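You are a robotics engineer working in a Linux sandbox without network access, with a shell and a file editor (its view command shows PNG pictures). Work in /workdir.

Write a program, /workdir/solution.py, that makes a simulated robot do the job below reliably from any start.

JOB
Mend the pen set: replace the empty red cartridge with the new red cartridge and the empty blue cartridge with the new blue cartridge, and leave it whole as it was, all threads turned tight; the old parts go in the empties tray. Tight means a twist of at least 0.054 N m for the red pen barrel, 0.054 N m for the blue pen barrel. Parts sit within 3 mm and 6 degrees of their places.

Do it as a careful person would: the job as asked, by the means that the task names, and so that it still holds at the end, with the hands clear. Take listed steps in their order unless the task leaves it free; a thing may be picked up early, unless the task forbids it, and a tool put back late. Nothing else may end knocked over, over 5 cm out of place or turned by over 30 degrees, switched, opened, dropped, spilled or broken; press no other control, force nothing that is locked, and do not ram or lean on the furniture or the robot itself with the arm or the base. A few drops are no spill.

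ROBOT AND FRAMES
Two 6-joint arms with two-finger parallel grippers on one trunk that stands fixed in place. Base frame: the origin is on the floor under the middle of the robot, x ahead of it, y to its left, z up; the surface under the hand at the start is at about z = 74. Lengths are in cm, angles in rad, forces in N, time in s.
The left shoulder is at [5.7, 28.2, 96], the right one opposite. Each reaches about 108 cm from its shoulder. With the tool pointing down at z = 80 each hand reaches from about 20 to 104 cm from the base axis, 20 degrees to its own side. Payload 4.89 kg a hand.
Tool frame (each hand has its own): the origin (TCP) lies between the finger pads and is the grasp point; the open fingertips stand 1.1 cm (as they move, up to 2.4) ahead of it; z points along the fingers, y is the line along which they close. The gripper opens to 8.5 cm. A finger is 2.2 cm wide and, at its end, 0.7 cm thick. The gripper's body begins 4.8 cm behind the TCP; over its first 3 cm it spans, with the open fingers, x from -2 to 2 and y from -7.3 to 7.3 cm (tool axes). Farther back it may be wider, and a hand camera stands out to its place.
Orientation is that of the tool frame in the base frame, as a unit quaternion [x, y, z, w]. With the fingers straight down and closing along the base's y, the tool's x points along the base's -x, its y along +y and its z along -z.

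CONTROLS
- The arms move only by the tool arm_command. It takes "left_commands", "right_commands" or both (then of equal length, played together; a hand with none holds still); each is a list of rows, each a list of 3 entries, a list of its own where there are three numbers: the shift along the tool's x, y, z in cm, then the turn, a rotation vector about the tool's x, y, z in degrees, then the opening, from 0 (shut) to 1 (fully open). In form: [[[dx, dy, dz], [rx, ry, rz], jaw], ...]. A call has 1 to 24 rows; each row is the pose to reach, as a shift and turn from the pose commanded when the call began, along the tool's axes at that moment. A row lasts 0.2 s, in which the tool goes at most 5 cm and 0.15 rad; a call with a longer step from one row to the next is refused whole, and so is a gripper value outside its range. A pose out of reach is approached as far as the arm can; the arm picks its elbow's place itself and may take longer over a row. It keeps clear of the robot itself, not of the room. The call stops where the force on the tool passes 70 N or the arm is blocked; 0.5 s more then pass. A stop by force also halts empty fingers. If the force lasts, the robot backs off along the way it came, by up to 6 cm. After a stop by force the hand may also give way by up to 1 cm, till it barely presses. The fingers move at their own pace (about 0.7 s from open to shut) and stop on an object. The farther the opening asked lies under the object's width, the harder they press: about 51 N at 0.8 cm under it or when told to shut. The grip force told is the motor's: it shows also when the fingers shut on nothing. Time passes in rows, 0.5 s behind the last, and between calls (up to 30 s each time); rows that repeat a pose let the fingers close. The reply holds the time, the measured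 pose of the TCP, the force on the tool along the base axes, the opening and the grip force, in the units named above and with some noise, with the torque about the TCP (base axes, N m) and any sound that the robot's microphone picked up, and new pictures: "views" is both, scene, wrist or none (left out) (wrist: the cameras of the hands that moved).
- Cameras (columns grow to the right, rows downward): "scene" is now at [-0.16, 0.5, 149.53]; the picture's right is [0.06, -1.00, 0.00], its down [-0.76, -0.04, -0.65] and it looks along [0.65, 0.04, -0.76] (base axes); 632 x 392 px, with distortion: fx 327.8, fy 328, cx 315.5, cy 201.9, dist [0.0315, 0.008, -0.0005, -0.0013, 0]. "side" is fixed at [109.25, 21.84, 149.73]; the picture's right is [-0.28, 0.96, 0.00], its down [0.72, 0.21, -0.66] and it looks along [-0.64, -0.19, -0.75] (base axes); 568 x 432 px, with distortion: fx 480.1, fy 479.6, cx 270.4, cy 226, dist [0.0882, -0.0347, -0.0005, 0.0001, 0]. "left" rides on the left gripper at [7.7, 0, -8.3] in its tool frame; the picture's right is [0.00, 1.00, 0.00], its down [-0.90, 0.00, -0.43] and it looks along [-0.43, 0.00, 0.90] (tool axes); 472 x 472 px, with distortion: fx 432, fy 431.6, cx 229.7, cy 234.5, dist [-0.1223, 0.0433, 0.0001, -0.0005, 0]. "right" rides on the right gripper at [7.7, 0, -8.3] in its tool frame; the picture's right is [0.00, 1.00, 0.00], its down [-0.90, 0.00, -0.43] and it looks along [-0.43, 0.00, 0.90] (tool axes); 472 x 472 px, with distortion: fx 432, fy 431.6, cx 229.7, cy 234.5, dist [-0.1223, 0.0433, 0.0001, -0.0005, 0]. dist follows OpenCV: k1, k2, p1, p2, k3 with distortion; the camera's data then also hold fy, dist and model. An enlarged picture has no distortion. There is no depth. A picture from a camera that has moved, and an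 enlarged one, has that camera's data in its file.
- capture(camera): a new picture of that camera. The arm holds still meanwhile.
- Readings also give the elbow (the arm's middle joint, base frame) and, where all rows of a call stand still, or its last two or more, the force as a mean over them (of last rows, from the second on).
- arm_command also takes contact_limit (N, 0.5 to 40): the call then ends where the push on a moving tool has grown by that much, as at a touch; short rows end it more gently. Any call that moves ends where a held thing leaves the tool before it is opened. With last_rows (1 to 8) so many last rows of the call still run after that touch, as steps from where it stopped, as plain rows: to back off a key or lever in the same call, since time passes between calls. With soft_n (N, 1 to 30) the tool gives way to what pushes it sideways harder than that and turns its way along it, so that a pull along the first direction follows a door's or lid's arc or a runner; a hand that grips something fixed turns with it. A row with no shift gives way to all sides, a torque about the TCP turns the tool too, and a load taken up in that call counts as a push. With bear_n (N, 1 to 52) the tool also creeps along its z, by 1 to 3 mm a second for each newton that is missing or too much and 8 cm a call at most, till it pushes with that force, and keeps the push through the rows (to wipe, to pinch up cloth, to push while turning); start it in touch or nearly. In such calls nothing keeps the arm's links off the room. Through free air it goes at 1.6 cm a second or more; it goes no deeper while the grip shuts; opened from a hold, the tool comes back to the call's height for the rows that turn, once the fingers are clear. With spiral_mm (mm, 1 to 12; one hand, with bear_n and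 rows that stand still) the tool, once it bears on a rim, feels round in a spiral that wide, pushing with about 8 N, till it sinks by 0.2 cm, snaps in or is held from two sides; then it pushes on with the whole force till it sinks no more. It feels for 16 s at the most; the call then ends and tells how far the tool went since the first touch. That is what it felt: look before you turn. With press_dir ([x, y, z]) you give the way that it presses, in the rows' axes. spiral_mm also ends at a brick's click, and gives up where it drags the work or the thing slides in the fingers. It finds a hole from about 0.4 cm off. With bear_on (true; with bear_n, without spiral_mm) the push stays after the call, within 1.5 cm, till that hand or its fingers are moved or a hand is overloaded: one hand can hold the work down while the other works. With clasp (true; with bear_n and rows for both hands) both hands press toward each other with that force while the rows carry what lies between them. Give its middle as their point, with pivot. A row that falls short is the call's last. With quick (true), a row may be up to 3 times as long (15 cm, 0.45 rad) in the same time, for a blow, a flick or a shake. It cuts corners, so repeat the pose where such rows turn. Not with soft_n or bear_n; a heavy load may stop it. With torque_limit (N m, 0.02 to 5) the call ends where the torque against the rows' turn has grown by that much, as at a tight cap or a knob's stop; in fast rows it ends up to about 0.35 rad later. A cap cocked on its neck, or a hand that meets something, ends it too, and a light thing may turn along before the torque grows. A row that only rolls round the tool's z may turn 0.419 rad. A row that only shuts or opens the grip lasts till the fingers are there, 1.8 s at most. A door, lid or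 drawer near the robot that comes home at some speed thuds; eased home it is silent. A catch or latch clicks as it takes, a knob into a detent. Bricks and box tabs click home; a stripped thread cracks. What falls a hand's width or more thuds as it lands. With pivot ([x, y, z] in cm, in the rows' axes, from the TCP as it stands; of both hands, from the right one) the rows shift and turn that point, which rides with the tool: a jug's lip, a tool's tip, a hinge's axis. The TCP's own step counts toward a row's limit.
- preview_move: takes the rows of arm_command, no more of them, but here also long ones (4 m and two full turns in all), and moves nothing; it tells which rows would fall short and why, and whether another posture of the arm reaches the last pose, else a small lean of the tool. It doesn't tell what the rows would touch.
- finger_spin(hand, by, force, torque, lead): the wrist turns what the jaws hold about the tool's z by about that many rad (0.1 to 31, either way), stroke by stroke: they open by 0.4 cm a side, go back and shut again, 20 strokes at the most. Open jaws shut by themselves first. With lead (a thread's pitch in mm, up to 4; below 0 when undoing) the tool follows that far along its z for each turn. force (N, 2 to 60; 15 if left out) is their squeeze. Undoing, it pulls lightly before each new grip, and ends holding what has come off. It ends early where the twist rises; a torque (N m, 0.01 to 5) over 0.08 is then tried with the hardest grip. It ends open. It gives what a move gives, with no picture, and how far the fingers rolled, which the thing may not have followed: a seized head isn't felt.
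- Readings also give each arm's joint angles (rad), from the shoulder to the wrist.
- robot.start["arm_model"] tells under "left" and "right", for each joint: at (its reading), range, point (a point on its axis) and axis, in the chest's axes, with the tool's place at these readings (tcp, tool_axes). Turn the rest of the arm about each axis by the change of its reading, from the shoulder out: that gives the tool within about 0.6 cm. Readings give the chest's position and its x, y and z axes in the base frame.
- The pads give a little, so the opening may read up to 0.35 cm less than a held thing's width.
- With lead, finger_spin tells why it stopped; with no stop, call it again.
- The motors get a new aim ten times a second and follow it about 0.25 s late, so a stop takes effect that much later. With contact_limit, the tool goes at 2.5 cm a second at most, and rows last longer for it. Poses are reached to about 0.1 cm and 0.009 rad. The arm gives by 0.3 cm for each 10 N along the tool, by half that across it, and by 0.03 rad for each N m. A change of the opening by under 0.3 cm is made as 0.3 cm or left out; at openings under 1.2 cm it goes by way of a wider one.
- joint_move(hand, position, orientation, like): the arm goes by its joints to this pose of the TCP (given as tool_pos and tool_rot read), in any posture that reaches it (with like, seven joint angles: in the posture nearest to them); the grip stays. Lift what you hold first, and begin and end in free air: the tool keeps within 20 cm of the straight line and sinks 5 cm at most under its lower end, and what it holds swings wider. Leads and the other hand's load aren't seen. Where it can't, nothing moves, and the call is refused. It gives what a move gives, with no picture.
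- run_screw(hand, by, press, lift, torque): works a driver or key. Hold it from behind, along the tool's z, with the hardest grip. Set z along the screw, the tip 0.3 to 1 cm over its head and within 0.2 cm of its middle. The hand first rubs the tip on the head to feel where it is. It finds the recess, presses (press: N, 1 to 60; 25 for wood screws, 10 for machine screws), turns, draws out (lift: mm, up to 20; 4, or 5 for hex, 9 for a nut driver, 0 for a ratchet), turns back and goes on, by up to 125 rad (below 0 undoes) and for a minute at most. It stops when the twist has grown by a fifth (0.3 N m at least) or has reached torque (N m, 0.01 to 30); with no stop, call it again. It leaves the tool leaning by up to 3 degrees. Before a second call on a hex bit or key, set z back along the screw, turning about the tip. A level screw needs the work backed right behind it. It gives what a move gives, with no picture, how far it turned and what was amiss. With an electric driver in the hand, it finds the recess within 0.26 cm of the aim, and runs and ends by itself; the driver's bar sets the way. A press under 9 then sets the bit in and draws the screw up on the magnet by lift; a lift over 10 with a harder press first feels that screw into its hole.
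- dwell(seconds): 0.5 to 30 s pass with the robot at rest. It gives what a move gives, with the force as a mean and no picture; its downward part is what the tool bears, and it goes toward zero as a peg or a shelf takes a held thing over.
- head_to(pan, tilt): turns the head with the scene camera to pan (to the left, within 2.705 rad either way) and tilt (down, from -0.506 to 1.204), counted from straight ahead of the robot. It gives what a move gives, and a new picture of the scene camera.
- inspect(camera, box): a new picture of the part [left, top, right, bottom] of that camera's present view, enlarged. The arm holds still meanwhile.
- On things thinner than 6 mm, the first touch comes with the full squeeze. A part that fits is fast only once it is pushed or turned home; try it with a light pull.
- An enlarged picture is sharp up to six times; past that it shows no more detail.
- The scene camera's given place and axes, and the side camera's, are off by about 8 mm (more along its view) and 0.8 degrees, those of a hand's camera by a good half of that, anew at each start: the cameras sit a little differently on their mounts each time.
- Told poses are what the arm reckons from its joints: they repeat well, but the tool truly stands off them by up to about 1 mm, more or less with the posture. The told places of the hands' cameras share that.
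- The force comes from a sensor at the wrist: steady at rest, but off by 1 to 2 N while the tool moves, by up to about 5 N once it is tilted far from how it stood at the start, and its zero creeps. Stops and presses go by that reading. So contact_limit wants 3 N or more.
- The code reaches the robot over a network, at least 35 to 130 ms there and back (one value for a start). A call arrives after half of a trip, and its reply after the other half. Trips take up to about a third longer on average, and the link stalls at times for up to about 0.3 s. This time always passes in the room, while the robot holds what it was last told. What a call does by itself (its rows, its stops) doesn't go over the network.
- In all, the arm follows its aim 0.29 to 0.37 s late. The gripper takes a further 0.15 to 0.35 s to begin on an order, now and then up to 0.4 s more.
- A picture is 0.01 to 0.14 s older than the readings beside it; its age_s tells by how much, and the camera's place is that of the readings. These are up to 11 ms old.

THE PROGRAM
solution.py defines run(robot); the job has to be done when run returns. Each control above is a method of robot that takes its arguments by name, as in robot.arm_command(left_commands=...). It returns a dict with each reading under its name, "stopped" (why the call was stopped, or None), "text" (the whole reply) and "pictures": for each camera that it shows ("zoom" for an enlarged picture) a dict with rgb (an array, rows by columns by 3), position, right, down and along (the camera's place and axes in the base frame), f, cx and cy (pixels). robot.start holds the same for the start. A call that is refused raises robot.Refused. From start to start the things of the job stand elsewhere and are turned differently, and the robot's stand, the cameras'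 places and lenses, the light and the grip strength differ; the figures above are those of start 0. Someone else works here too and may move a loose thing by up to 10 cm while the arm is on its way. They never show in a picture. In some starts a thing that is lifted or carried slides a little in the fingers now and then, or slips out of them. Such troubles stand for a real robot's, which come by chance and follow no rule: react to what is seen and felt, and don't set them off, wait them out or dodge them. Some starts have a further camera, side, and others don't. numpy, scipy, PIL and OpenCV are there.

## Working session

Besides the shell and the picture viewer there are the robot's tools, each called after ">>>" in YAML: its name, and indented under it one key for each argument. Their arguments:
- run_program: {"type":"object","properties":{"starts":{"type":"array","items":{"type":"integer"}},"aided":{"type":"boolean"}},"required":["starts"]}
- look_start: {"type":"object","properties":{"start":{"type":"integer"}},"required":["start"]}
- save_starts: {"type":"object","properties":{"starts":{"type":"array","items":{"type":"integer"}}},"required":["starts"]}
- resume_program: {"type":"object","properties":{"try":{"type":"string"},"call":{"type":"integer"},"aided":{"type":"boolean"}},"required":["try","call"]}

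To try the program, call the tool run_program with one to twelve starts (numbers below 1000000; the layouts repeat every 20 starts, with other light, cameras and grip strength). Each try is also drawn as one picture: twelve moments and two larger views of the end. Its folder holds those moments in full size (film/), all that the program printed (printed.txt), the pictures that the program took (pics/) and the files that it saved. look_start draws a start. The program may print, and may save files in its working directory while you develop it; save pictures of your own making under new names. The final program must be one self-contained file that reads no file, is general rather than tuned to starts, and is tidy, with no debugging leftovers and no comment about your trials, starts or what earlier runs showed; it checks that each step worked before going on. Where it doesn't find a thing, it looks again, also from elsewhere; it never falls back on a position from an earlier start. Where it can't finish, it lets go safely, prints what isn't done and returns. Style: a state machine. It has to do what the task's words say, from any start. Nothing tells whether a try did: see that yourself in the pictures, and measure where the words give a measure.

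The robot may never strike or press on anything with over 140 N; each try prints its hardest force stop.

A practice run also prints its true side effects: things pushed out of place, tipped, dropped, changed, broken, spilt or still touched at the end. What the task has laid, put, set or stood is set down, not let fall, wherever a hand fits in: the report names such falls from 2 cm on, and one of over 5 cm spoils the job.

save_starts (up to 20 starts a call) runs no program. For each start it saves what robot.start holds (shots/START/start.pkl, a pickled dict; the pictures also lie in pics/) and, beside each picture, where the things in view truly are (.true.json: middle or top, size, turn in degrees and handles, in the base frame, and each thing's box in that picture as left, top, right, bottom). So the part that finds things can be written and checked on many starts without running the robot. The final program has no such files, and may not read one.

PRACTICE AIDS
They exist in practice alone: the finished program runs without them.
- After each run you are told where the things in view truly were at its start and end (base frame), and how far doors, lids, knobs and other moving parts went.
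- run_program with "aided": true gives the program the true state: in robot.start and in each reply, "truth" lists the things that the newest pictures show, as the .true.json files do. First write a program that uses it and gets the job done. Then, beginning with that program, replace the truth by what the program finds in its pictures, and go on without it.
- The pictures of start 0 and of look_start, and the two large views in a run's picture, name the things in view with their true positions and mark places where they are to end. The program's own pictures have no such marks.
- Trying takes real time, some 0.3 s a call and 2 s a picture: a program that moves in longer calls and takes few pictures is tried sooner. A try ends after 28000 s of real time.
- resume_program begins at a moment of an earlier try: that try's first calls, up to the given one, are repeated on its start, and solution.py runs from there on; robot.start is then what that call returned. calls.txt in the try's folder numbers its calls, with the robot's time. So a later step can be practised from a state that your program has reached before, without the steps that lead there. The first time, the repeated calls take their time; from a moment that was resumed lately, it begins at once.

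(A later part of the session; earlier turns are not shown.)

```bash
cd /workdir && cat src/f_find.py src/g_job.py
```

```text
# ---------------------------------------------------------------- finding a part that got away

def ink_map(view, colour, known):
    """Where a picture has the colour, outside the known things."""
    shown = ramp(ink(view.image, colour), 0.05, 0.4).astype(np.float32)
    for ends, radius in known:
        width = 2 * (radius + 0.25) * view.focal[0] / max(view.rays(ends)[:, 2].min(), 1.0)
        pixels = np.clip(view.project(ends), -1e4, 1e4).astype(int).tolist()
        cv2.line(shown, *pixels, 0.0, int(width) + 1)
    return shown


def resemblance(view, inks, part, middles, axes, slack):
    """How well a picture shows the part with each of these middles and axes: by the contrast
    within slack across its outline, and by having the ink's colour only where it should."""
    sight = unit(middles - view.position)
    across = unit(np.cross(axes, sight))
    front = np.cross(axes, across)
    receding = np.sum(axes * sight, 1, keepdims=True)
    frame = np.stack([axes, across, front, front * np.sign(receding), np.cross(sight, across)], 1)

    def spots(rows):
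        return middles[:, None] + (np.array(rows) - (part.length / 2, 0, 0, 0, 0)) @ frame

    def inkiness(points):
        return np.nan_to_num(view.sample(points, inks)).mean(1)

    def radius(station):
        return np.interp(station, *part.profile)

    outline = [((s, side * radius(s), 0, 0, 0), (0, side, 0, 0, 0))
               for s, side in product(part.length * np.linspace(0.04, 0.96, 10), (1, -1))]
    outline += [((s, radius(s) * np.sin(a), 0, way * radius(s) * np.cos(a), 0),
                 (0, 0.5 * np.sin(a), 0, 0, way))
                for (s, way), a in product(((0.0, -1), (part.length, 1)), (-0.6, 0.0, 0.6))]
    edge, normal = np.swapaxes(outline, 0, 1)
    inner, outer = spots(edge - slack * normal), spots(edge + slack * normal)
    within, without = view.sample(inner), view.sample(outer)
    contrast = np.linalg.norm(within - without, axis=-1) / (0.15 * (within + without).mean(-1) + 15)
    side = spots([(s, radius(s) * np.sin(a), radius(s) * np.cos(a), 0, 0)
                  for s, a in product(np.linspace(*part.coloured, 5), (-0.5, 0.5))])
    fit = np.nan_to_num(np.tanh(contrast)).mean(1) + inkiness(side) - inkiness(outer)
    if part is part.pen.empty:
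        return fit - 2 * inkiness(inner[:, np.abs(edge[:, 0] - np.mean(part.coloured)) > 0.7])
    cap = spots([(part.length, *(0.5 * radius(part.length) * heading(a)), 0, 0) for a in range(6)])
    return fit + np.clip(-receding[:, 0], 0, 1) * (inkiness(cap) - inkiness(side)) / 2


def first_guesses(views, maps, bench, part, around, reach, rng):
    """Middles and axes: at random through where the views agree on the ink's colour, and
    upright on all the ground nearby and on the part's pen."""
    heights = np.arange(TABLE, NECK_TOP + part.length, 0.3)
    columns = square_grid(around, reach, reach / 60).reshape(-1, 1, 2)
    cells = at_height(np.repeat(columns, len(heights), 1), heights)
    agreed = sum(np.sqrt(np.nan_to_num(view.sample(cells, cv2.blur(inks, (3, 3)))).clip(0))
                 for view, inks in zip(views, maps)).ravel()
    best = np.argsort(-agreed)[:1500]
    odds = np.exp(3 * agreed[best])
    seeds = cells.reshape(-1, 3)[rng.choice(best, 8000, p=odds / odds.sum())]
    axes = unit(rng.normal(size=seeds.shape) * (1.0, 1.0, 0.6))
    middles = seeds + (part.length / 2 - rng.uniform(*part.coloured, (len(seeds), 1))) * axes
    xy = square_grid(around, reach / 2, 0.5 * part.radius).reshape(-1, 2)
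    feet = np.vstack([at_height(xy, bench.ground(xy)),
                      np.r_[bench.stand.point(part.pen.socket), CARTRIDGE_SEAT]])
    up = np.tile([0.0, 0.0, 1.0], (len(feet), 1))
    return np.vstack([middles, feet + part.length / 2 * up]), np.vstack([axes, up])


def at_rest(bench, part, middles, axes):
    """Whether a part so placed would rest on something, and not stand in it."""
    spine = middles[:, None] + part.length * np.linspace(-0.5, 0.5, 5)[:, None] * axes[:, None]
    xy, z = spine[..., :2], spine[..., 2]
    on_pen = (np.linalg.norm(xy - bench.stand.point(part.pen.socket), axis=-1) < 0.6).all(1)
    touching = (z < bench.ground(xy, 0.8, leaflet=False) + part.radius + 0.4).any(1)
    sunk = (z < bench.ground(xy, -0.8, leaflet=False) - 0.3) & ~bench.holder.covers(xy)
    return on_pen | touching & ~sunk.any(1)


def find_part(views, bench, part, around, reach):
    """The foot and top of a part that lies, leans or stands within reach of a place, and how
    well they fit. The best guesses are varied ever more finely."""
    rng = np.random.default_rng(0)
    maps = [ink_map(view, part.pen.colour, bench.alike(part)) for view in views]
    middles, axes = first_guesses(views, maps, bench, part, around, reach, rng)
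    for slack in np.geomspace(0.7 * part.radius, 0.06, 12):
        fit = at_rest(bench, part, middles, axes) * np.mean(
            [resemblance(view, inks, part, middles, axes, slack) for view, inks in zip(views, maps)], 0)
        best = np.argsort(-fit)[:60]
        ends = middles[best[0]] + np.outer([-0.5, 0.5], axes[best[0]]) * part.length
        middles, axes = (np.repeat(values[best], 25, 0) for values in (middles, axes))
        nudges = slack * rng.random((len(axes), 1)) * rng.normal(size=(3, *axes.shape))
        middles = middles + 0.7 * nudges[0] + 1.5 * nudges[2, :, :1] * axes
        axes = unit(axes + 1.5 * nudges[1] / part.length) * rng.choice([1, 1, -1], (len(axes), 1))
    return ends, fit.max()


# ---------------------------------------------------------------- the job

class Step(Enum):
    SURVEY = auto()
    CALIBRATE = auto()
    UNSCREW = auto()
    PARK = auto()
    PULL = auto()
    DISCARD = auto()
    TAKE = auto()
    INSERT = auto()
    PRESS = auto()
    MOUNT = auto()
    TIGHTEN = auto()
    RECOVER = auto()
    DONE = auto()


YAWS = np.radians(sorted(range(-130, 131, 10), key=abs))


class Job:
    """A state machine: the step that is due follows from where each part is."""

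    def __init__(self, robot):
        self.robot, self.bench = robot, Bench()
        readings = dict(robot.start)
        self.arms = self.left, self.right = [Arm(robot, name, readings) for name in ("left", "right")]
        self.surveyed = False
        self.setbacks = Counter()
        self.handlers = {
            Step.SURVEY: self.survey, Step.CALIBRATE: self.calibrate, Step.UNSCREW: self.unscrew,
            Step.PARK: self.park, Step.PULL: self.pull, Step.DISCARD: self.discard,
            Step.TAKE: self.take, Step.INSERT: self.insert, Step.PRESS: self.press,
            Step.MOUNT: self.mount, Step.TIGHTEN: self.tighten, Step.RECOVER: self.recover}

    def next_step(self):
        """The step that is due, and what it works on."""
        if not self.surveyed:
            return Step.SURVEY, self.bench.mat
        for arm in self.arms:
            if arm.mount is None:
                return Step.CALIBRATE, arm
        for part in self.bench.parts:
            if part.place is Place.LOOSE:
                return Step.RECOVER, part
        for pen in self.bench.pens:
            if pen.new.place is Place.SEATED:
                plan = {pen.barrel: {Place.STORED: Step.TAKE, Place.HELD: Step.MOUNT,
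                                     Place.PERCHED: Step.TIGHTEN}}
            else:
                plan = {pen.barrel: {Place.SEATED: Step.UNSCREW, Place.HELD: Step.PARK},
                        pen.empty: {Place.SEATED: Step.PULL, Place.HELD: Step.DISCARD},
                        pen.new: {Place.STORED: Step.TAKE, Place.HELD: Step.INSERT,
                                  Place.PERCHED: Step.PRESS}}
            for part, steps in plan.items():
                if part.place in steps:
                    return steps[part.place], part
        return Step.DONE, None

    def run(self):
        step, subject = self.next_step()
        while step is not Step.DONE and self.setbacks[step, subject] < MOST_TRIES:
            try:
                self.handlers[step](subject)
            except (Setback, self.robot.Refused) as trouble:
                print(f"{step.name} ({subject.name}): {trouble}")
                self.setbacks[step, subject] += 1
            step, subject = self.next_step()
        self.withdraw()
        self.report()

    def withdraw(self):
        """Set down what is still held and take both hands clear."""
        for arm in self.arms if self.surveyed else ():
            with suppress(Setback, self.robot.Refused):
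                if arm.load is not None:
                    self.set_down(arm)
            with suppress(Setback, self.robot.Refused):
                self.retire(arm)

    def report(self):
        undone = [text for pen in self.bench.pens for text, done in (
            (f"the {pen.empty.name} is not in the tray", pen.empty.place is Place.DISCARDED),
            (f"the {pen.new.name} is not fitted", pen.new.place is Place.SEATED),
            (f"the {pen.barrel.name} is not screwed on", pen.barrel.place is Place.SEATED))
            if not done]
        print("Not done: " + "; ".join(undone) if undone else "Both pens are mended.")

    # ------------------------------------------------------------ getting about

    @property
    def carrier(self):
        return next(arm for arm in self.arms if arm.load is not None)

    def travel(self, arm, goal):
        """Go up, across and down to a pose."""
        start = arm.aim
        if start.gap(goal.at(start.z)) > 0.4:
            height = self.bench.crossing_height(arm.shape(), start, goal)
            arm.move(start.at(max(start.z, height)))
            arm.move(goal.at(max(goal.z, height)))
        arm.move(goal)

    def retire(self, arm):
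        """Wait beside the mat, out of the other hand's way and the head's view."""
        self.travel(arm, Pose(self.bench.mat.centre + (-12.0, 3.0 + 39.0 * arm.side), MAT_TOP + 31))

    def other(self, arm):
        return self.right if arm is self.left else self.left

    def use(self, arm):
        self.retire(self.other(arm))
        return arm

    def best_arm(self, here, *later):
        """An arm that reaches here and, with the most ease, the later places too."""
        return min(self.arms, key=lambda arm: (max(arm.stretch(here), MOST_STRETCH),
                                               max(map(arm.stretch, (here, *later)))))

    def destination(self, part):
        """Where a part is to be carried next."""
        if part is part.pen.empty:
            return self.bench.tray.centre
        if part is part.pen.barrel and part.pen.new.place is not Place.SEATED:
            return self.bench.rest.centre
        return self.bench.stand.point(part.pen.socket)

    def upright_pose(self, arm, xy, z, opening):
        """A pose with the fingers straight down, turned so that the hand has room."""
        poses = self.bench.roomiest([[(arm, opening, Pose(xy, z, yaw))] for yaw in YAWS], xy)
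        if poses is None:
            raise Setback("there is no room for the hand")
        return poses[0]

    # ------------------------------------------------------------ looking

    def head_views(self):
        """Pictures from the head: as it stands, then turned to either side."""
        yield View(self.robot.capture(camera="scene")["pictures"]["scene"])
        for pan, tilt in ((0.0, 0.85), (0.4, 0.8), (-0.4, 0.8), (0.0, 0.85)):
            yield View(self.robot.head_to(pan=pan, tilt=tilt)["pictures"]["scene"])

    def survey(self, mat):
        """Find the mat and, roughly, the things on it."""
        bench = self.bench
        for view in self.head_views():
            for block in bench.blocks:
                block.centre = None
            if find_mat(view, mat) and find_stand(view, bench.stand, mat) and all(
                    match_block(view, block, mat.centre, mat.length / 2, mat, bench.others(block))
                    for block in bench.blocks[1:]):
                self.surveyed = True
                return
        for arm in self.arms:
            arm.move(arm.pose.shifted((-4.0, 6.0 * arm.side, 6.0)))
        raise Setback("the pen set is not all in view")

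    def calibrate(self, arm):
        """Measure how a hand's camera sits, from the pens' flanges seen from all round."""
        bench, stand = self.bench, self.bench.stand
        self.use(arm).open(FULL_OPENING)
        believed, sightings = stand.centre, []
        for rise, yaw in ((8.0, 0.0), (0.0, -2.1), (0.0, 0.0), (0.0, 2.1)):
            self.travel(arm, arm.lookout(stand.centre, yaw, rise))
            view = arm.look()
            if not sightings and not match_block(view, stand, stand.centre, 13.0, bench.mat, []):
                self.surveyed = False
                raise Setback("the pen stand is not below the hand")
            fit_outline(view, stand)
            for side in (1, -1):
                flange = fit_flange(view, stand.point((side * PEN_OFFSET, 0.0)))
                if flange is not None:
                    sightings.append((view, side, *flange))
        if min(sum(sighting[1] == side for sighting in sightings) for side in (1, -1)) < 3:
            raise Setback("the pens' flanges were not seen from enough sides")
        mount, error = solve_mount(sightings)
        if error > 0.04:
            raise Setback("the views of the flanges do not agree")
        arm.mount = mount
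        view.remount(mount)
        fit_outline(view, stand)
        if np.linalg.norm(stand.centre - believed) < 5.0:
            for block in [bench.mat] + bench.others(stand):
                block.centre = block.centre + stand.centre - believed

    def locate(self, arm, block, spot=(0.0, 0.0), yaw=0.0):
        """Hover over a spot on a block and measure the block anew; gives the last picture."""
        bench = self.bench
        for attempt, turn in enumerate((0.0, 0.0, 0.0, 0.8, -0.8)):
            expected = block.point(spot)
            self.travel(arm, arm.lookout(expected, np.clip(yaw + turn, YAWS.min(), YAWS.max())))
            view = arm.look()
            found = fit_stand(view, block, spot) if block is bench.stand else fit_outline(view, block)
            if found and np.linalg.norm(block.point(spot) - expected) < 2.0:
                return view
            if not found and attempt != 2:
                self.travel(arm, arm.lookout(expected, arm.aim.yaw, 15.0))
                match_block(arm.look(), block, block.centre, 13.0, bench.mat, bench.others(block))
            elif not found:
                self.retire(arm)
                any(match_block(view, block, bench.mat.centre, bench.mat.length / 2, bench.mat,
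                                bench.others(block)) for view in self.head_views())
        raise Setback(f"the {block.name} was not found")

    # ------------------------------------------------------------ handling

    def straddle(self, arm, part, pose):
        """Bring the open fingers down round an upright part, to this pose."""
        arm.open(part.opening)
        above = pose.at(pose.z - part.hang + part.length + FINGERTIP + 0.6)
        self.travel(arm, above)
        if arm.feel(pose, 0.5):
            arm.move(above)
            raise Setback(f"the fingers met something beside the {part.name}")

    def grip(self, arm, part, xy, gently=False):
        if not arm.grip(part, gently):
            arm.open(part.opening)
            part.lose(xy)
            raise Setback(f"the {part.name} is not between the fingers")

    def lift(self, arm, part, xy, foot):
        """Pick up an upright part; where there is room, a grip across centres it first."""
        z = foot + part.hang
        poses = self.bench.roomiest(
            [[(arm, part.opening, Pose(xy, z, yaw + share * turn)) for share in (1.0, 0.5, 0.0)]
             for yaw in YAWS for turn in (np.pi / 2, -np.pi / 2)], xy
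        ) or [self.upright_pose(arm, xy, z, part.opening)]
        self.straddle(arm, part, poses[0])
        if len(poses) > 1:
            self.grip(arm, part, xy)
            arm.open(part.opening)
            arm.roll(poses[0].yaw - poses[-1].yaw)
        self.grip(arm, part, xy)
        arm.hold(part)
        arm.move(poses[-1].at(z + 2.5), stride=1.0)

    def lower_into(self, arm, block, spot, entry, seat, slack):
        """Guide the held part's foot past the height entry, down to within slack of seat,
        and let go of it there."""
        part, hang = arm.load, arm.load.hang
        goal = self.upright_pose(arm, block.point(spot), seat + hang, part.opening)
        self.locate(arm, block, spot, goal.yaw)
        goal = self.upright_pose(arm, block.point(spot), seat + hang, part.opening)
        self.travel(arm, goal.at(entry + hang + 0.9))
        touched = arm.feel(goal.at(goal.z - 0.6))
        for _ in range(2):
            if touched and arm.pose.z > goal.z + slack:
                arm.stay(4, bear_n=8.0, spiral_mm=3.5)
        if not touched or arm.pose.z > goal.z + slack:
            arm.move(arm.pose.at(entry + hang + 1.2), stride=1.0)
            self.set_down(arm)
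            raise Setback(f"the {part.name} did not go into its place")
        arm.open(part.opening)

    # ------------------------------------------------------------ the steps for each pen

    def unscrew(self, barrel):
        """Undo the barrel stroke by stroke, till a light pull lifts it off its thread."""
        arm = self.use(self.best_arm(barrel.xy, self.bench.rest.centre))
        self.locate(arm, barrel.base, barrel.spot)
        xy = barrel.xy
        self.straddle(arm, barrel, Pose(xy, barrel.foot + barrel.hang))
        for stroke in range(MOST_STROKES):
            arm.roll(arm.twist + WRIST_SWING)
            self.grip(arm, barrel, xy)
            if not arm.roll(-2 * WRIST_SWING, THREAD_LEAD, torque_limit=0.35):
                arm.open(barrel.opening)
                raise Setback("the barrel does not turn")
            arm.open(barrel.opening)
            if stroke < 3:
                continue
            arm.roll(arm.aim.yaw)
            pose = Pose(xy, THREAD_START + barrel.hang)
            arm.move(pose)
            self.grip(arm, barrel, xy)
            free = arm.force()
            arm.follow(pose.at(pose.z + 0.3), 0.1)
            if free - arm.force() < 3.0:
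                arm.hold(barrel)
                arm.move(pose.at(pose.z + 3.8), stride=1.0)
                return
            arm.follow(pose)
            arm.open(barrel.opening)
        raise Setback("the barrel does not come off its thread")

    def park(self, barrel):
        """Stand the barrel on the peg that is farther from the pens."""
        rest, stand = self.bench.rest, self.bench.stand
        arm = self.use(self.carrier)
        peg = max(PEGS, key=lambda peg: np.linalg.norm(rest.point(peg) - stand.centre))
        self.lower_into(arm, rest, peg, PEG_TOP, REST_TOP, 1.0)
        barrel.put(Place.STORED, rest, rest.spot(arm.pose.xy), REST_TOP)

    def pull(self, empty):
        """Pull the empty cartridge while the other hand's fingertips hold the stand down."""
        stand = self.bench.stand
        puller = self.right if empty.xy[1] > stand.centre[1] else self.left
        if puller.stretch(empty.xy) > MOST_STRETCH:
            puller = self.best_arm(empty.xy)
        helper = self.use(self.other(puller))
        self.locate(helper, stand, empty.spot)
        outward, choices = np.clip(abs(bearing(empty.xy - stand.centre)), 1.4, 2.0), []
        for way in helper.side * np.array(sorted(np.arange(0.8, 2.4, 0.08),
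                                                 key=lambda way: abs(way - outward))):
            tip = Pose(empty.xy + 2.8 * heading(way), STAND_TOP + 0.8,
                       wrapped(way - np.pi / 2, np.pi), 0.7 * heading(way))
            choices.append([(helper, 0.0, tip.backed(FINGERTIP)),
                            (puller, empty.opening, Pose(empty.xy, empty.foot + empty.hang, way))])
        poses = self.bench.roomiest(choices, empty.xy)
        if poses is None:
            raise Setback("there is no room for both hands")
        brace, grasp = poses
        helper.open(0.0)
        self.travel(helper, brace.shifted((0.0, 0.0, 0.7)))
        try:
            if not helper.feel(brace.at(brace.z - 1.2)) or helper.pose.z > brace.z + 0.2:
                raise Setback("the fingertips did not land on the stand")
            helper.stay(6, bear_n=HOLD_DOWN, bear_on=True,
                        press_dir=brace.rotation.inv().apply([0.0, 0.0, -1.0]).tolist())
            self.locate(puller, stand, empty.spot, grasp.yaw)
            self.draw(puller, empty, replace(grasp, xy=empty.xy))
        finally:
            helper.follow(helper.aim.shifted((0.0, 0.0, HOLD_DOWN * GIVE + 0.8)), 0.4)
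            helper.move(helper.pose.backed(7.0), stride=2.0)
            self.retire(helper)

    def draw(self, arm, empty, pose):
        self.straddle(arm, empty, pose)
        self.grip(arm, empty, pose.xy)
        free = arm.force()
        arm.follow(pose.at(pose.z + 1.7), 0.1)
        if free - arm.force() > 3.0:
            arm.follow(pose, 0.3)
            arm.open(empty.opening)
            arm.move(pose.at(pose.z + 6.0))
            raise Setback("the cartridge does not come out")
        arm.hold(empty)

    def discard(self, empty):
        """Set the empty cartridge's nose on the tray's floor, aslant, so that it lies down."""
        bench, tray = self.bench, self.bench.tray
        arm = self.use(self.carrier)
        self.locate(arm, tray)
        lane = 0.8 * np.sign(empty.pen.socket[0])
        choices = []
        for slant, way, half_turn in product((0.55, 0.3), (1, -1), (0, 1)):
            lean = slant * way * heading(tray.yaw)
            pose = Pose(tray.point((-1.8 * way, lane)), TRAY_FLOOR + 0.25,
                        wrapped(tray.yaw + half_turn * np.pi), lean)
            choices.append([(arm, 1.6, pose.shifted(-pose.rotation.apply(arm.ends[0])))])
        choices.sort(key=lambda choice: (-round(np.hypot(*choice[0][2].lean), 2), arm.posture(choice[0][2])[0]))
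        poses = bench.roomiest(choices)
        if poses is None:
            raise Setback("there is no room for the hand over the tray")
        goal = poses[0]
        self.travel(arm, goal.at(goal.z + 2.5))
        if not arm.feel(goal.at(goal.z - 1.2)) or arm.pose.z > goal.z + 1.4:
            raise Setback("the cartridge did not reach the tray's floor")
        arm.open(1.6)
        empty.put(Place.DISCARDED)
        arm.move(arm.pose.shifted((0.0, 0.0, 4.0)), stride=1.0)

    def take(self, part):
        """Pick a new cartridge, known by its colour, or a parked barrel."""
        arm = self.use(self.best_arm(part.base.centre, self.destination(part)))
        view = self.locate(arm, part.base)
        spots = HOLES if part.spot is None else [part.spot]
        shown = [inked(view, part, part.base.point(spot), part.foot) for spot in spots]
        if max(shown) < 0.2:
            part.lose(part.base.centre)
            raise Setback(f"the {part.name} does not show on the {part.base.name}")
        part.spot = spots[np.argmax(shown)]
        self.lift(arm, part, part.xy, part.foot)

    def insert(self, new):
        stand = self.bench.stand
        self.lower_into(self.use(self.carrier), stand, new.pen.socket, NECK_TOP, CARTRIDGE_SEAT, 0.75)
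        new.put(Place.PERCHED, stand, new.pen.socket, CARTRIDGE_SEAT + 0.2)

    def press(self, new):
        """Push the cartridge home with shut fingertips, harder and harder till it snaps in."""
        arm = self.use(self.best_arm(new.xy))
        self.locate(arm, new.base, new.spot)
        home = self.upright_pose(arm, new.xy, CARTRIDGE_SEAT + new.length + FINGERTIP, 0.0)
        arm.open(0.0)
        self.travel(arm, home.at(home.z + 1.5))
        free = arm.force()
        if not arm.feel(home.at(home.z - 0.7)):
            new.lose(new.xy)
            raise Setback(f"the {new.name} is not in the pen")
        snapped, push = False, 0.0
        while not snapped and push < FIRMEST_PUSH and arm.pose.z > home.z - 0.5:
            step = GIVE * min(10.0, FIRMEST_PUSH + 3.0 - push)
            reply = arm.send([((0.0, 0.0, step), np.zeros(3))] * 4)
            snapped, push = "snap" in str(reply.get("heard")), arm.reading("mean force")[2] - free
        seated = abs(arm.pose.z - home.z) < (0.4 if snapped else 0.25)
        arm.follow(home.at(home.z + 2.0), 0.5)
        if not seated:
            new.lose(new.xy)
            raise Setback(f"the {new.name} did not go home")
        new.put(Place.SEATED, new.base, new.spot, CARTRIDGE_SEAT)

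    def mount(self, barrel):
        stand, pen = self.bench.stand, barrel.pen
        self.lower_into(self.use(self.carrier), stand, pen.socket, CARTRIDGE_SEAT + CARTRIDGE_LENGTH,
                        THREAD_START, 0.25)
        barrel.put(Place.PERCHED, stand, pen.socket, THREAD_START)
        pen.turned = 0.0

    def tighten(self, barrel):
        """Screw the barrel on till it is tight, which has to take some turns."""
        arm, pen = self.use(self.best_arm(barrel.xy)), barrel.pen
        self.locate(arm, barrel.base, barrel.spot)
        self.straddle(arm, barrel, Pose(barrel.xy, barrel.foot + barrel.hang))
        tight = any(self.screw_stroke(arm, barrel) for _ in range(MOST_STROKES))
        arm.roll(arm.aim.yaw)
        if not tight or pen.turned < 3 * np.pi:
            self.unscrew(barrel)
            raise Setback("the thread did not take")
        barrel.put(Place.SEATED, barrel.base, barrel.spot, BARREL_SEAT)

    def screw_stroke(self, arm, barrel):
        """One turn of the wrist; True if the barrel ends tight. Where the twist rises, small
        steps follow, in a grip so gentle that the fingers slide before the thread strips."""
        arm.roll(arm.twist - WRIST_SWING)
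        slack, start, twist = arm.reading("wrist_torque")[2], arm.twist, 0.0
        self.grip(arm, barrel, barrel.xy, gently=True)
        while twist < TIGHT and arm.twist > 0.9 - WRIST_SWING:
            if arm.roll(arm.twist + WRIST_SWING - 0.7, THREAD_LEAD, torque_limit=0.06):
                break
            for _ in range(8):
                arm.roll(0.08)
                twist = max(twist, arm.reading("wrist_torque")[2] - slack)
                if twist > 1.5 * TIGHT:
                    break
        barrel.pen.turned += start - arm.twist
        arm.open(barrel.opening)
        return twist >= TIGHT

    # ------------------------------------------------------------ parts that got away

    def set_down(self, arm):
        """Stand the held part on a free place of the mat."""
        part = arm.load
        xy = self.bench.free_spots(arm.pose.xy)[0]
        goal = self.upright_pose(arm, xy, MAT_TOP + part.hang, part.opening)
        self.travel(arm, goal.at(goal.z + 2.0))
        arm.feel(goal.at(goal.z - 1.0))
        arm.open(part.opening)
        part.lose(xy)

    def recover(self, part):
        raise Setback("lost")


def run(robot):
    Job(robot).run()
```

```bash
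cd /workdir && cat dev.py h_drops.py short.py t_find.py ds.py
```

```text
# ======================================================== dev harness
import time as _time, pickle as _pickle, traceback as _tb
_LOG = open('log.txt', 'w')
_CFG = dict(CFG)
def _log(*a): print(*a, file=_LOG, flush=True)
_TRUE = {}
_PICS = []
_TAG = [None]
def _state(job):
    b = job.bench
    return dict(blocks={k.name: (k.centre, k.yaw) for k in (b.mat,) + b.blocks},
                parts={p.name: (p.place.name, p.base and p.base.name, p.spot, p.foot, p.last_seen) for p in b.parts})
class _Spy:
    def __init__(s, robot): s._r = robot; s.start = robot.start; s.Refused = robot.Refused; s.n = 0; s.t = 0; s.drop = None; s.carried = 0.0; s.job = None
    def __getattr__(s, name):
        f = getattr(s._r, name)
        def call(**kw):
            if name == 'arm_command' and s.drop is not None:
                h = 'left' if 'left_commands' in kw else 'right'
                arm = getattr(s.job, h)
                if arm.load is not None and s.drop(arm.load) is not None and 'contact_limit' not in kw:
                    rows = kw[h + '_commands']
                    P = np.array([[0, 0, 0]] + [r[0] for r in rows]); cum = s.carried + np.cumsum(np.linalg.norm(np.diff(P, axis=0), axis=1))
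                    s.carried = cum[-1]
                    if cum[-1] > s.drop(arm.load):
                        k = int(np.argmax(cum > s.drop(arm.load))); s.dropped(arm.load); s.carried = 0.0
                        rows = (rows + rows[-1:] * 2)[:min(k + 3, 24)]
                        _log(f'   DROP {arm.load.name} at row {k}')
                        plain(**{h + '_commands': [[r[0], r[1], r[2] if i < k else 0.35] for i, r in enumerate(rows)]})
                        r = plain(**{h + '_commands': [[[0, 0, 0], [0, 0, 0], 0.0]] * 2})
                        return dict(r, stopped='the held thing left the tool')
                elif all(a.load is None for a in s.job.arms): s.carried = 0.0
            return plain(**kw)
        def plain(**kw):
            s.n += 1
            try: r = f(**kw)
            except s.Refused as e:
                _log(f'  #{s.n} {name} REFUSED {e}'); raise
            s.t = r.get('t', s.t)
            for t in r.get('truth') or []:
                if 'centre' in t: _TRUE[t['name']] = dict(t, when=s.n)
            if name == 'arm_command':
                h = 'left' if 'left_commands' in kw else 'right'; rows = kw[h + '_commands']
                o = {k: v for k, v in kw.items() if not k.endswith('commands') and k != 'press_dir'}
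                _log(f"  #{s.n} t{s.t:.0f} {h[0].upper()} n{len(rows)} d{np.round(rows[-1][0], 2).tolist()} r{np.round(rows[-1][1]).tolist()} {o or ''} -> {r[h + '_tool_pos']} F{r.get(h + '_mean force', r[h + '_wrist_force'])} Tz{r[h + '_wrist_torque'][2]} w{r[h + '_grip_width']}/{r[h + '_finger_force']:.0f}",
                     r.get('heard') or '', ('STOP ' + r['stopped'][:110]) if r['stopped'] else '',
                     ' | '.join(l for l in r['text'].split('\n') if not l.startswith(('left', 'right', 'chest', 'head', 't:')))[:400] if 'spiral_mm' in kw else '')
            else:
                _log(f'  #{s.n} {name} {kw}')
                for k, p in (r.get('pictures') or {}).items():
                    _PICS.append(dict(n=s.n, cam=k, pic=p, tag=_TAG[0], state=_state(s.job), truth=[t for t in r.get('truth') or [] if 'centre' in t]))
            return r
        return call
def _tname(part):
    return part.name.replace(' barrel', ' pen barrel').replace('new ', '')
_locate = Job.locate
def _loc(self, arm, block, spot=(0.0, 0.0), yaw=0.0):
    v = _locate(self, arm, block, spot, yaw)
    t = _TRUE.get(block.name)
    if t: _log(f"   LOC {block.name} err {np.round(block.centre - t['centre'][:2], 2)} yaw {np.degrees(wrapped(block.yaw - np.radians(t['yaw']), np.pi)):.1f}")
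    return v
Job.locate = _loc
_inked = inked
def inked(view, part, xy, foot):
    v = _inked(view, part, xy, foot); _log(f'   INK {part.name} {v:.2f}'); return v
_solve = solve_mount
def solve_mount(s):
    m, e = _solve(s); _log('   MOUNT', len(s), np.round(m, 4), 'err %.3f' % e); return m, e
def run(robot):
    spy = _Spy(robot); job = spy.job = Job(spy); t0 = _time.time()
    for step, f in list(job.handlers.items()):
        def h(subject, step=step, f=f):
            _log(f'== {step.name} {subject.name} (call {spy.n}, t {spy.t:.0f}, real {_time.time() - t0:.0f})')
            try: f(subject)
            except Exception as e:
                _log('!!', type(e).__name__, e); raise
        job.handlers[step] = h
    if 'hook' in globals(): hook(job, spy)
    try: job.run()
    except _Stop: pass
    except Exception: _log(_tb.format_exc()); print(_tb.format_exc()[-600:])
    _log(f'== END call {spy.n} t {spy.t:.0f} real {_time.time() - t0:.0f}')
    if _CFG.get('pics', True):
        _pickle.dump(dict(pics=_PICS, mounts={a.name: a.mount for a in job.arms}), open('data.pkl', 'wb'))
class _Stop(Exception): pass
def hook(job, spy):
    rng = np.random.default_rng(int(1000 * abs(spy.start['right_tool_pos'][0]) + 77 * abs(spy.start['left_tool_pos'][1])))
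    plan = {}
    spy.drop = lambda part: plan.get(part.name)
    spy.dropped = lambda part: plan.pop(part.name)
    def look(part):
        arm = job.use(job.best_arm(part.last_seen)); arm.open(FULL_OPENING)
        _TAG[0] = part.name
        for yaw in (-2.1, -0.7, 0.7, 2.1):
            job.travel(arm, arm.lookout(part.last_seen - 3 * heading(yaw), yaw))
            v = arm.look()
            t = _TRUE.get(_tname(part))
            if t and abs(yaw) < 3:
                c = v.project(np.array(t['centre']) + rng.normal(0, 0.15, 3)); h = 432 * (part.length / 2 + 1.2) / np.linalg.norm(v.position - t['centre'])
                box = np.clip(np.r_[c - h, c + h], 0, 471).astype(int).tolist()
                try: spy.inspect(camera=arm.name, box=box)
                except spy.Refused: pass
        _log('   TRUE', part.name, _TRUE.get(_tname(part)), 'last_seen', part.last_seen)
        _TAG[0] = None
    def go(part, most, *steps):
        plan[part.name] = rng.uniform(3.5, most)
        try:
            for step in steps: job.handlers[step](part)
            _log('   NO DROP')
        except Slipped:
            look(part)
        except Setback:
            pass
    def script():
        red, blue = job.bench.pens
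        job.handlers[Step.SURVEY](job.bench.mat)
        for arm in job.arms: job.handlers[Step.CALIBRATE](arm)
        go(red.new, 34, Step.TAKE, Step.INSERT)
        go(blue.new, 28, Step.TAKE, Step.INSERT)
        go(red.barrel, 28, Step.UNSCREW, Step.PARK)
        go(blue.barrel, 32, Step.UNSCREW, Step.PARK)
        go(red.empty, 16, Step.PULL, Step.DISCARD)
        go(blue.empty, 26, Step.PULL, Step.DISCARD)
    job.run = script
import re,sys
for l in sys.stdin:
    l=l.rstrip().replace('0.0, ','0,').replace('-0,','0,').replace(', ',',').replace('d[0,0,0.0] r[0,0,0.0]','.').replace("'",'').replace(' the force on the tool changed by as much as was asked','').replace('stopped in ','')
    l=re.sub(r'\((left|right) hand\):','',l)
    print(l[:int(sys.argv[1]) if len(sys.argv)>1 else 130])
import sys,time,cv2
from ds import *
import solution as S
from solution import *
from multiprocessing import Pool
def bench_of(d):
    b=Bench(); B={k.name:k for k in (b.mat,)+b.blocks}
    for n,(c,y) in d['state']['blocks'].items(): B[n].centre,B[n].yaw=c,y
    for p in b.parts:
        pl,base,spot,foot,ls=d['state']['parts'][p.name]; p.put(Place[pl],B.get(base),spot,foot); p.last_seen=ls
    return b,next(p for p in b.parts if p.name==d['name'])
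def draw(v,part,ends,col):
    im=v.image.astype(np.uint8).copy(); a=unit(ends[1]-ends[0]); ac=unit(np.cross(a,ends.mean(0)-v.position))
    s,r=map(np.array,part.profile)
    P=np.vstack([ends[0]+s[:,None]*a+r[:,None]*ac,(ends[0]+s[:,None]*a-r[:,None]*ac)[::-1]])
    cv2.polylines(im,[np.round(v.project(P)*16).astype(np.int32)],True,col,1,cv2.LINE_AA,4)
    cv2.circle(im,tuple(v.project(ends[0]).astype(int).tolist()),4,col,-1)
    return im
def one(i):
    d=D[i]; b,part=bench_of(d); t=d['truth']; t0=time.time()
    W=[View(p['pic'],d['mount']) for p in d['wide'][:4]]; Z=[View(p['pic'],d['mount']) for p in d['zoom'][:4]]
    for v in W:
        for k in b.blocks: fit_outline(v,k)
    extra=[(K[j],0.8 if 'barrel' in o['name'] else 0.4) for j,o in enumerate(D[:i]) if o['run']==d['run'] and j in K and part.pen.colour in o['name']]; al=b.alike; b.alike=lambda p: al(p)+extra
    e,s=find_part(W,b,part,part.last_seen,15.0); t1=time.time()-t0
    tilt=lambda e:np.degrees(np.arccos(unit(e[1]-e[0])[2])); yaw=lambda e:np.degrees(bearing(e[1]-e[0]))
    txt='%2d %-7s %-10s t%3d | wide %.2f err %4.2f tilt %3.0f'%(i,d['run'][4:].replace('start','s'),d['name'][:10],t['tilt'],s,np.linalg.norm(e.mean(0)-t['centre']),tilt(e))
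    im=draw(W[1],part,e,(255,255,0))
    if len(Z)>=3:
        c=np.array(t['centre'][:2])+0.3
        e2,s2=find_part(Z,b,part,c,5.0); e=e if 1 else e2
        txt+=' | zoom %.2f err %.1f,%.1f tilt %3.0f%s'%(s2,np.linalg.norm((e2.mean(0)-t['centre'])[:2]),e2.mean(0)[2]-t['centre'][2],tilt(e2),' FLIP'*int((e2[1]-e2[0])@(e[1]-e[0])<0))
        im=draw(Z[1],part,e2,(255,255,0))
    return txt,im,(e2 if len(Z)>=3 else e)
D=load(os.environ.get('PAT','runs/021_*'))
KF='v/known_%s.pkl'%os.environ.get('PAT','runs/021_*')[5:8]; K=pickle.load(open(KF,'rb')) if os.path.exists(KF) else {}
if __name__=='__main__':
    idx=[i for i,d in enumerate(D) if d['truth'] and (len(sys.argv)<2 or sys.argv[1] in d['name'] or str(i) in sys.argv[1:])]
    cv2.setNumThreads(1)
    with Pool(os.cpu_count()) as p: R=p.map(one,idx)
    for t,_,_ in R: print(t)
    K.update({i:r[2] for i,r in zip(idx,R)}); pickle.dump(K,open(KF,'wb'))
    sheet([im for _,im,_ in R],min(8,len(R)),'v/m.png',236 if len(R)>8 else 472,[str(i) for i in idx])
import pickle,glob,numpy as np,os
def tname(n): return n.replace(' barrel',' pen barrel').replace('new ','')
def load(pattern='runs/021_*'):
    out=[]
    for f in sorted(glob.glob(pattern+'/data.pkl')):
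        d=pickle.load(open(f,'rb')); G={}
        for p in d['pics']:
            if p.get('tag'): G.setdefault(p['tag'],[]).append(p)
        for tag,ps in G.items():
            wide=[p for p in ps if p['cam']!='zoom']; zoom=[p for p in ps if p['cam']=='zoom']
            T={}
            for p in ps:
                for t in p['truth']: T[t['name']]=t
            out.append(dict(run=f.split('/')[1],name=tag.split('#')[0],wide=wide,zoom=zoom,T=T,truth=T.get(tname(tag.split('#')[0])),mount=d['mounts'][wide[0]['cam']],state=wide[0]['state']))
    return out
def sheet(ims,cols,out,size=236,labels=None):
    from PIL import Image,ImageDraw
    W=Image.new('RGB',(size*cols,size*((len(ims)+cols-1)//cols)))
    for k,i in enumerate(ims):
        i=Image.fromarray(np.clip(i,0,255).astype(np.uint8)).resize((size,size),Image.LANCZOS)
        if labels: ImageDraw.Draw(i).text((2,2),labels[k],fill=(255,255,0))
        W.paste(i,((k%cols)*size,(k//cols)*size))
    W.save(out)
```

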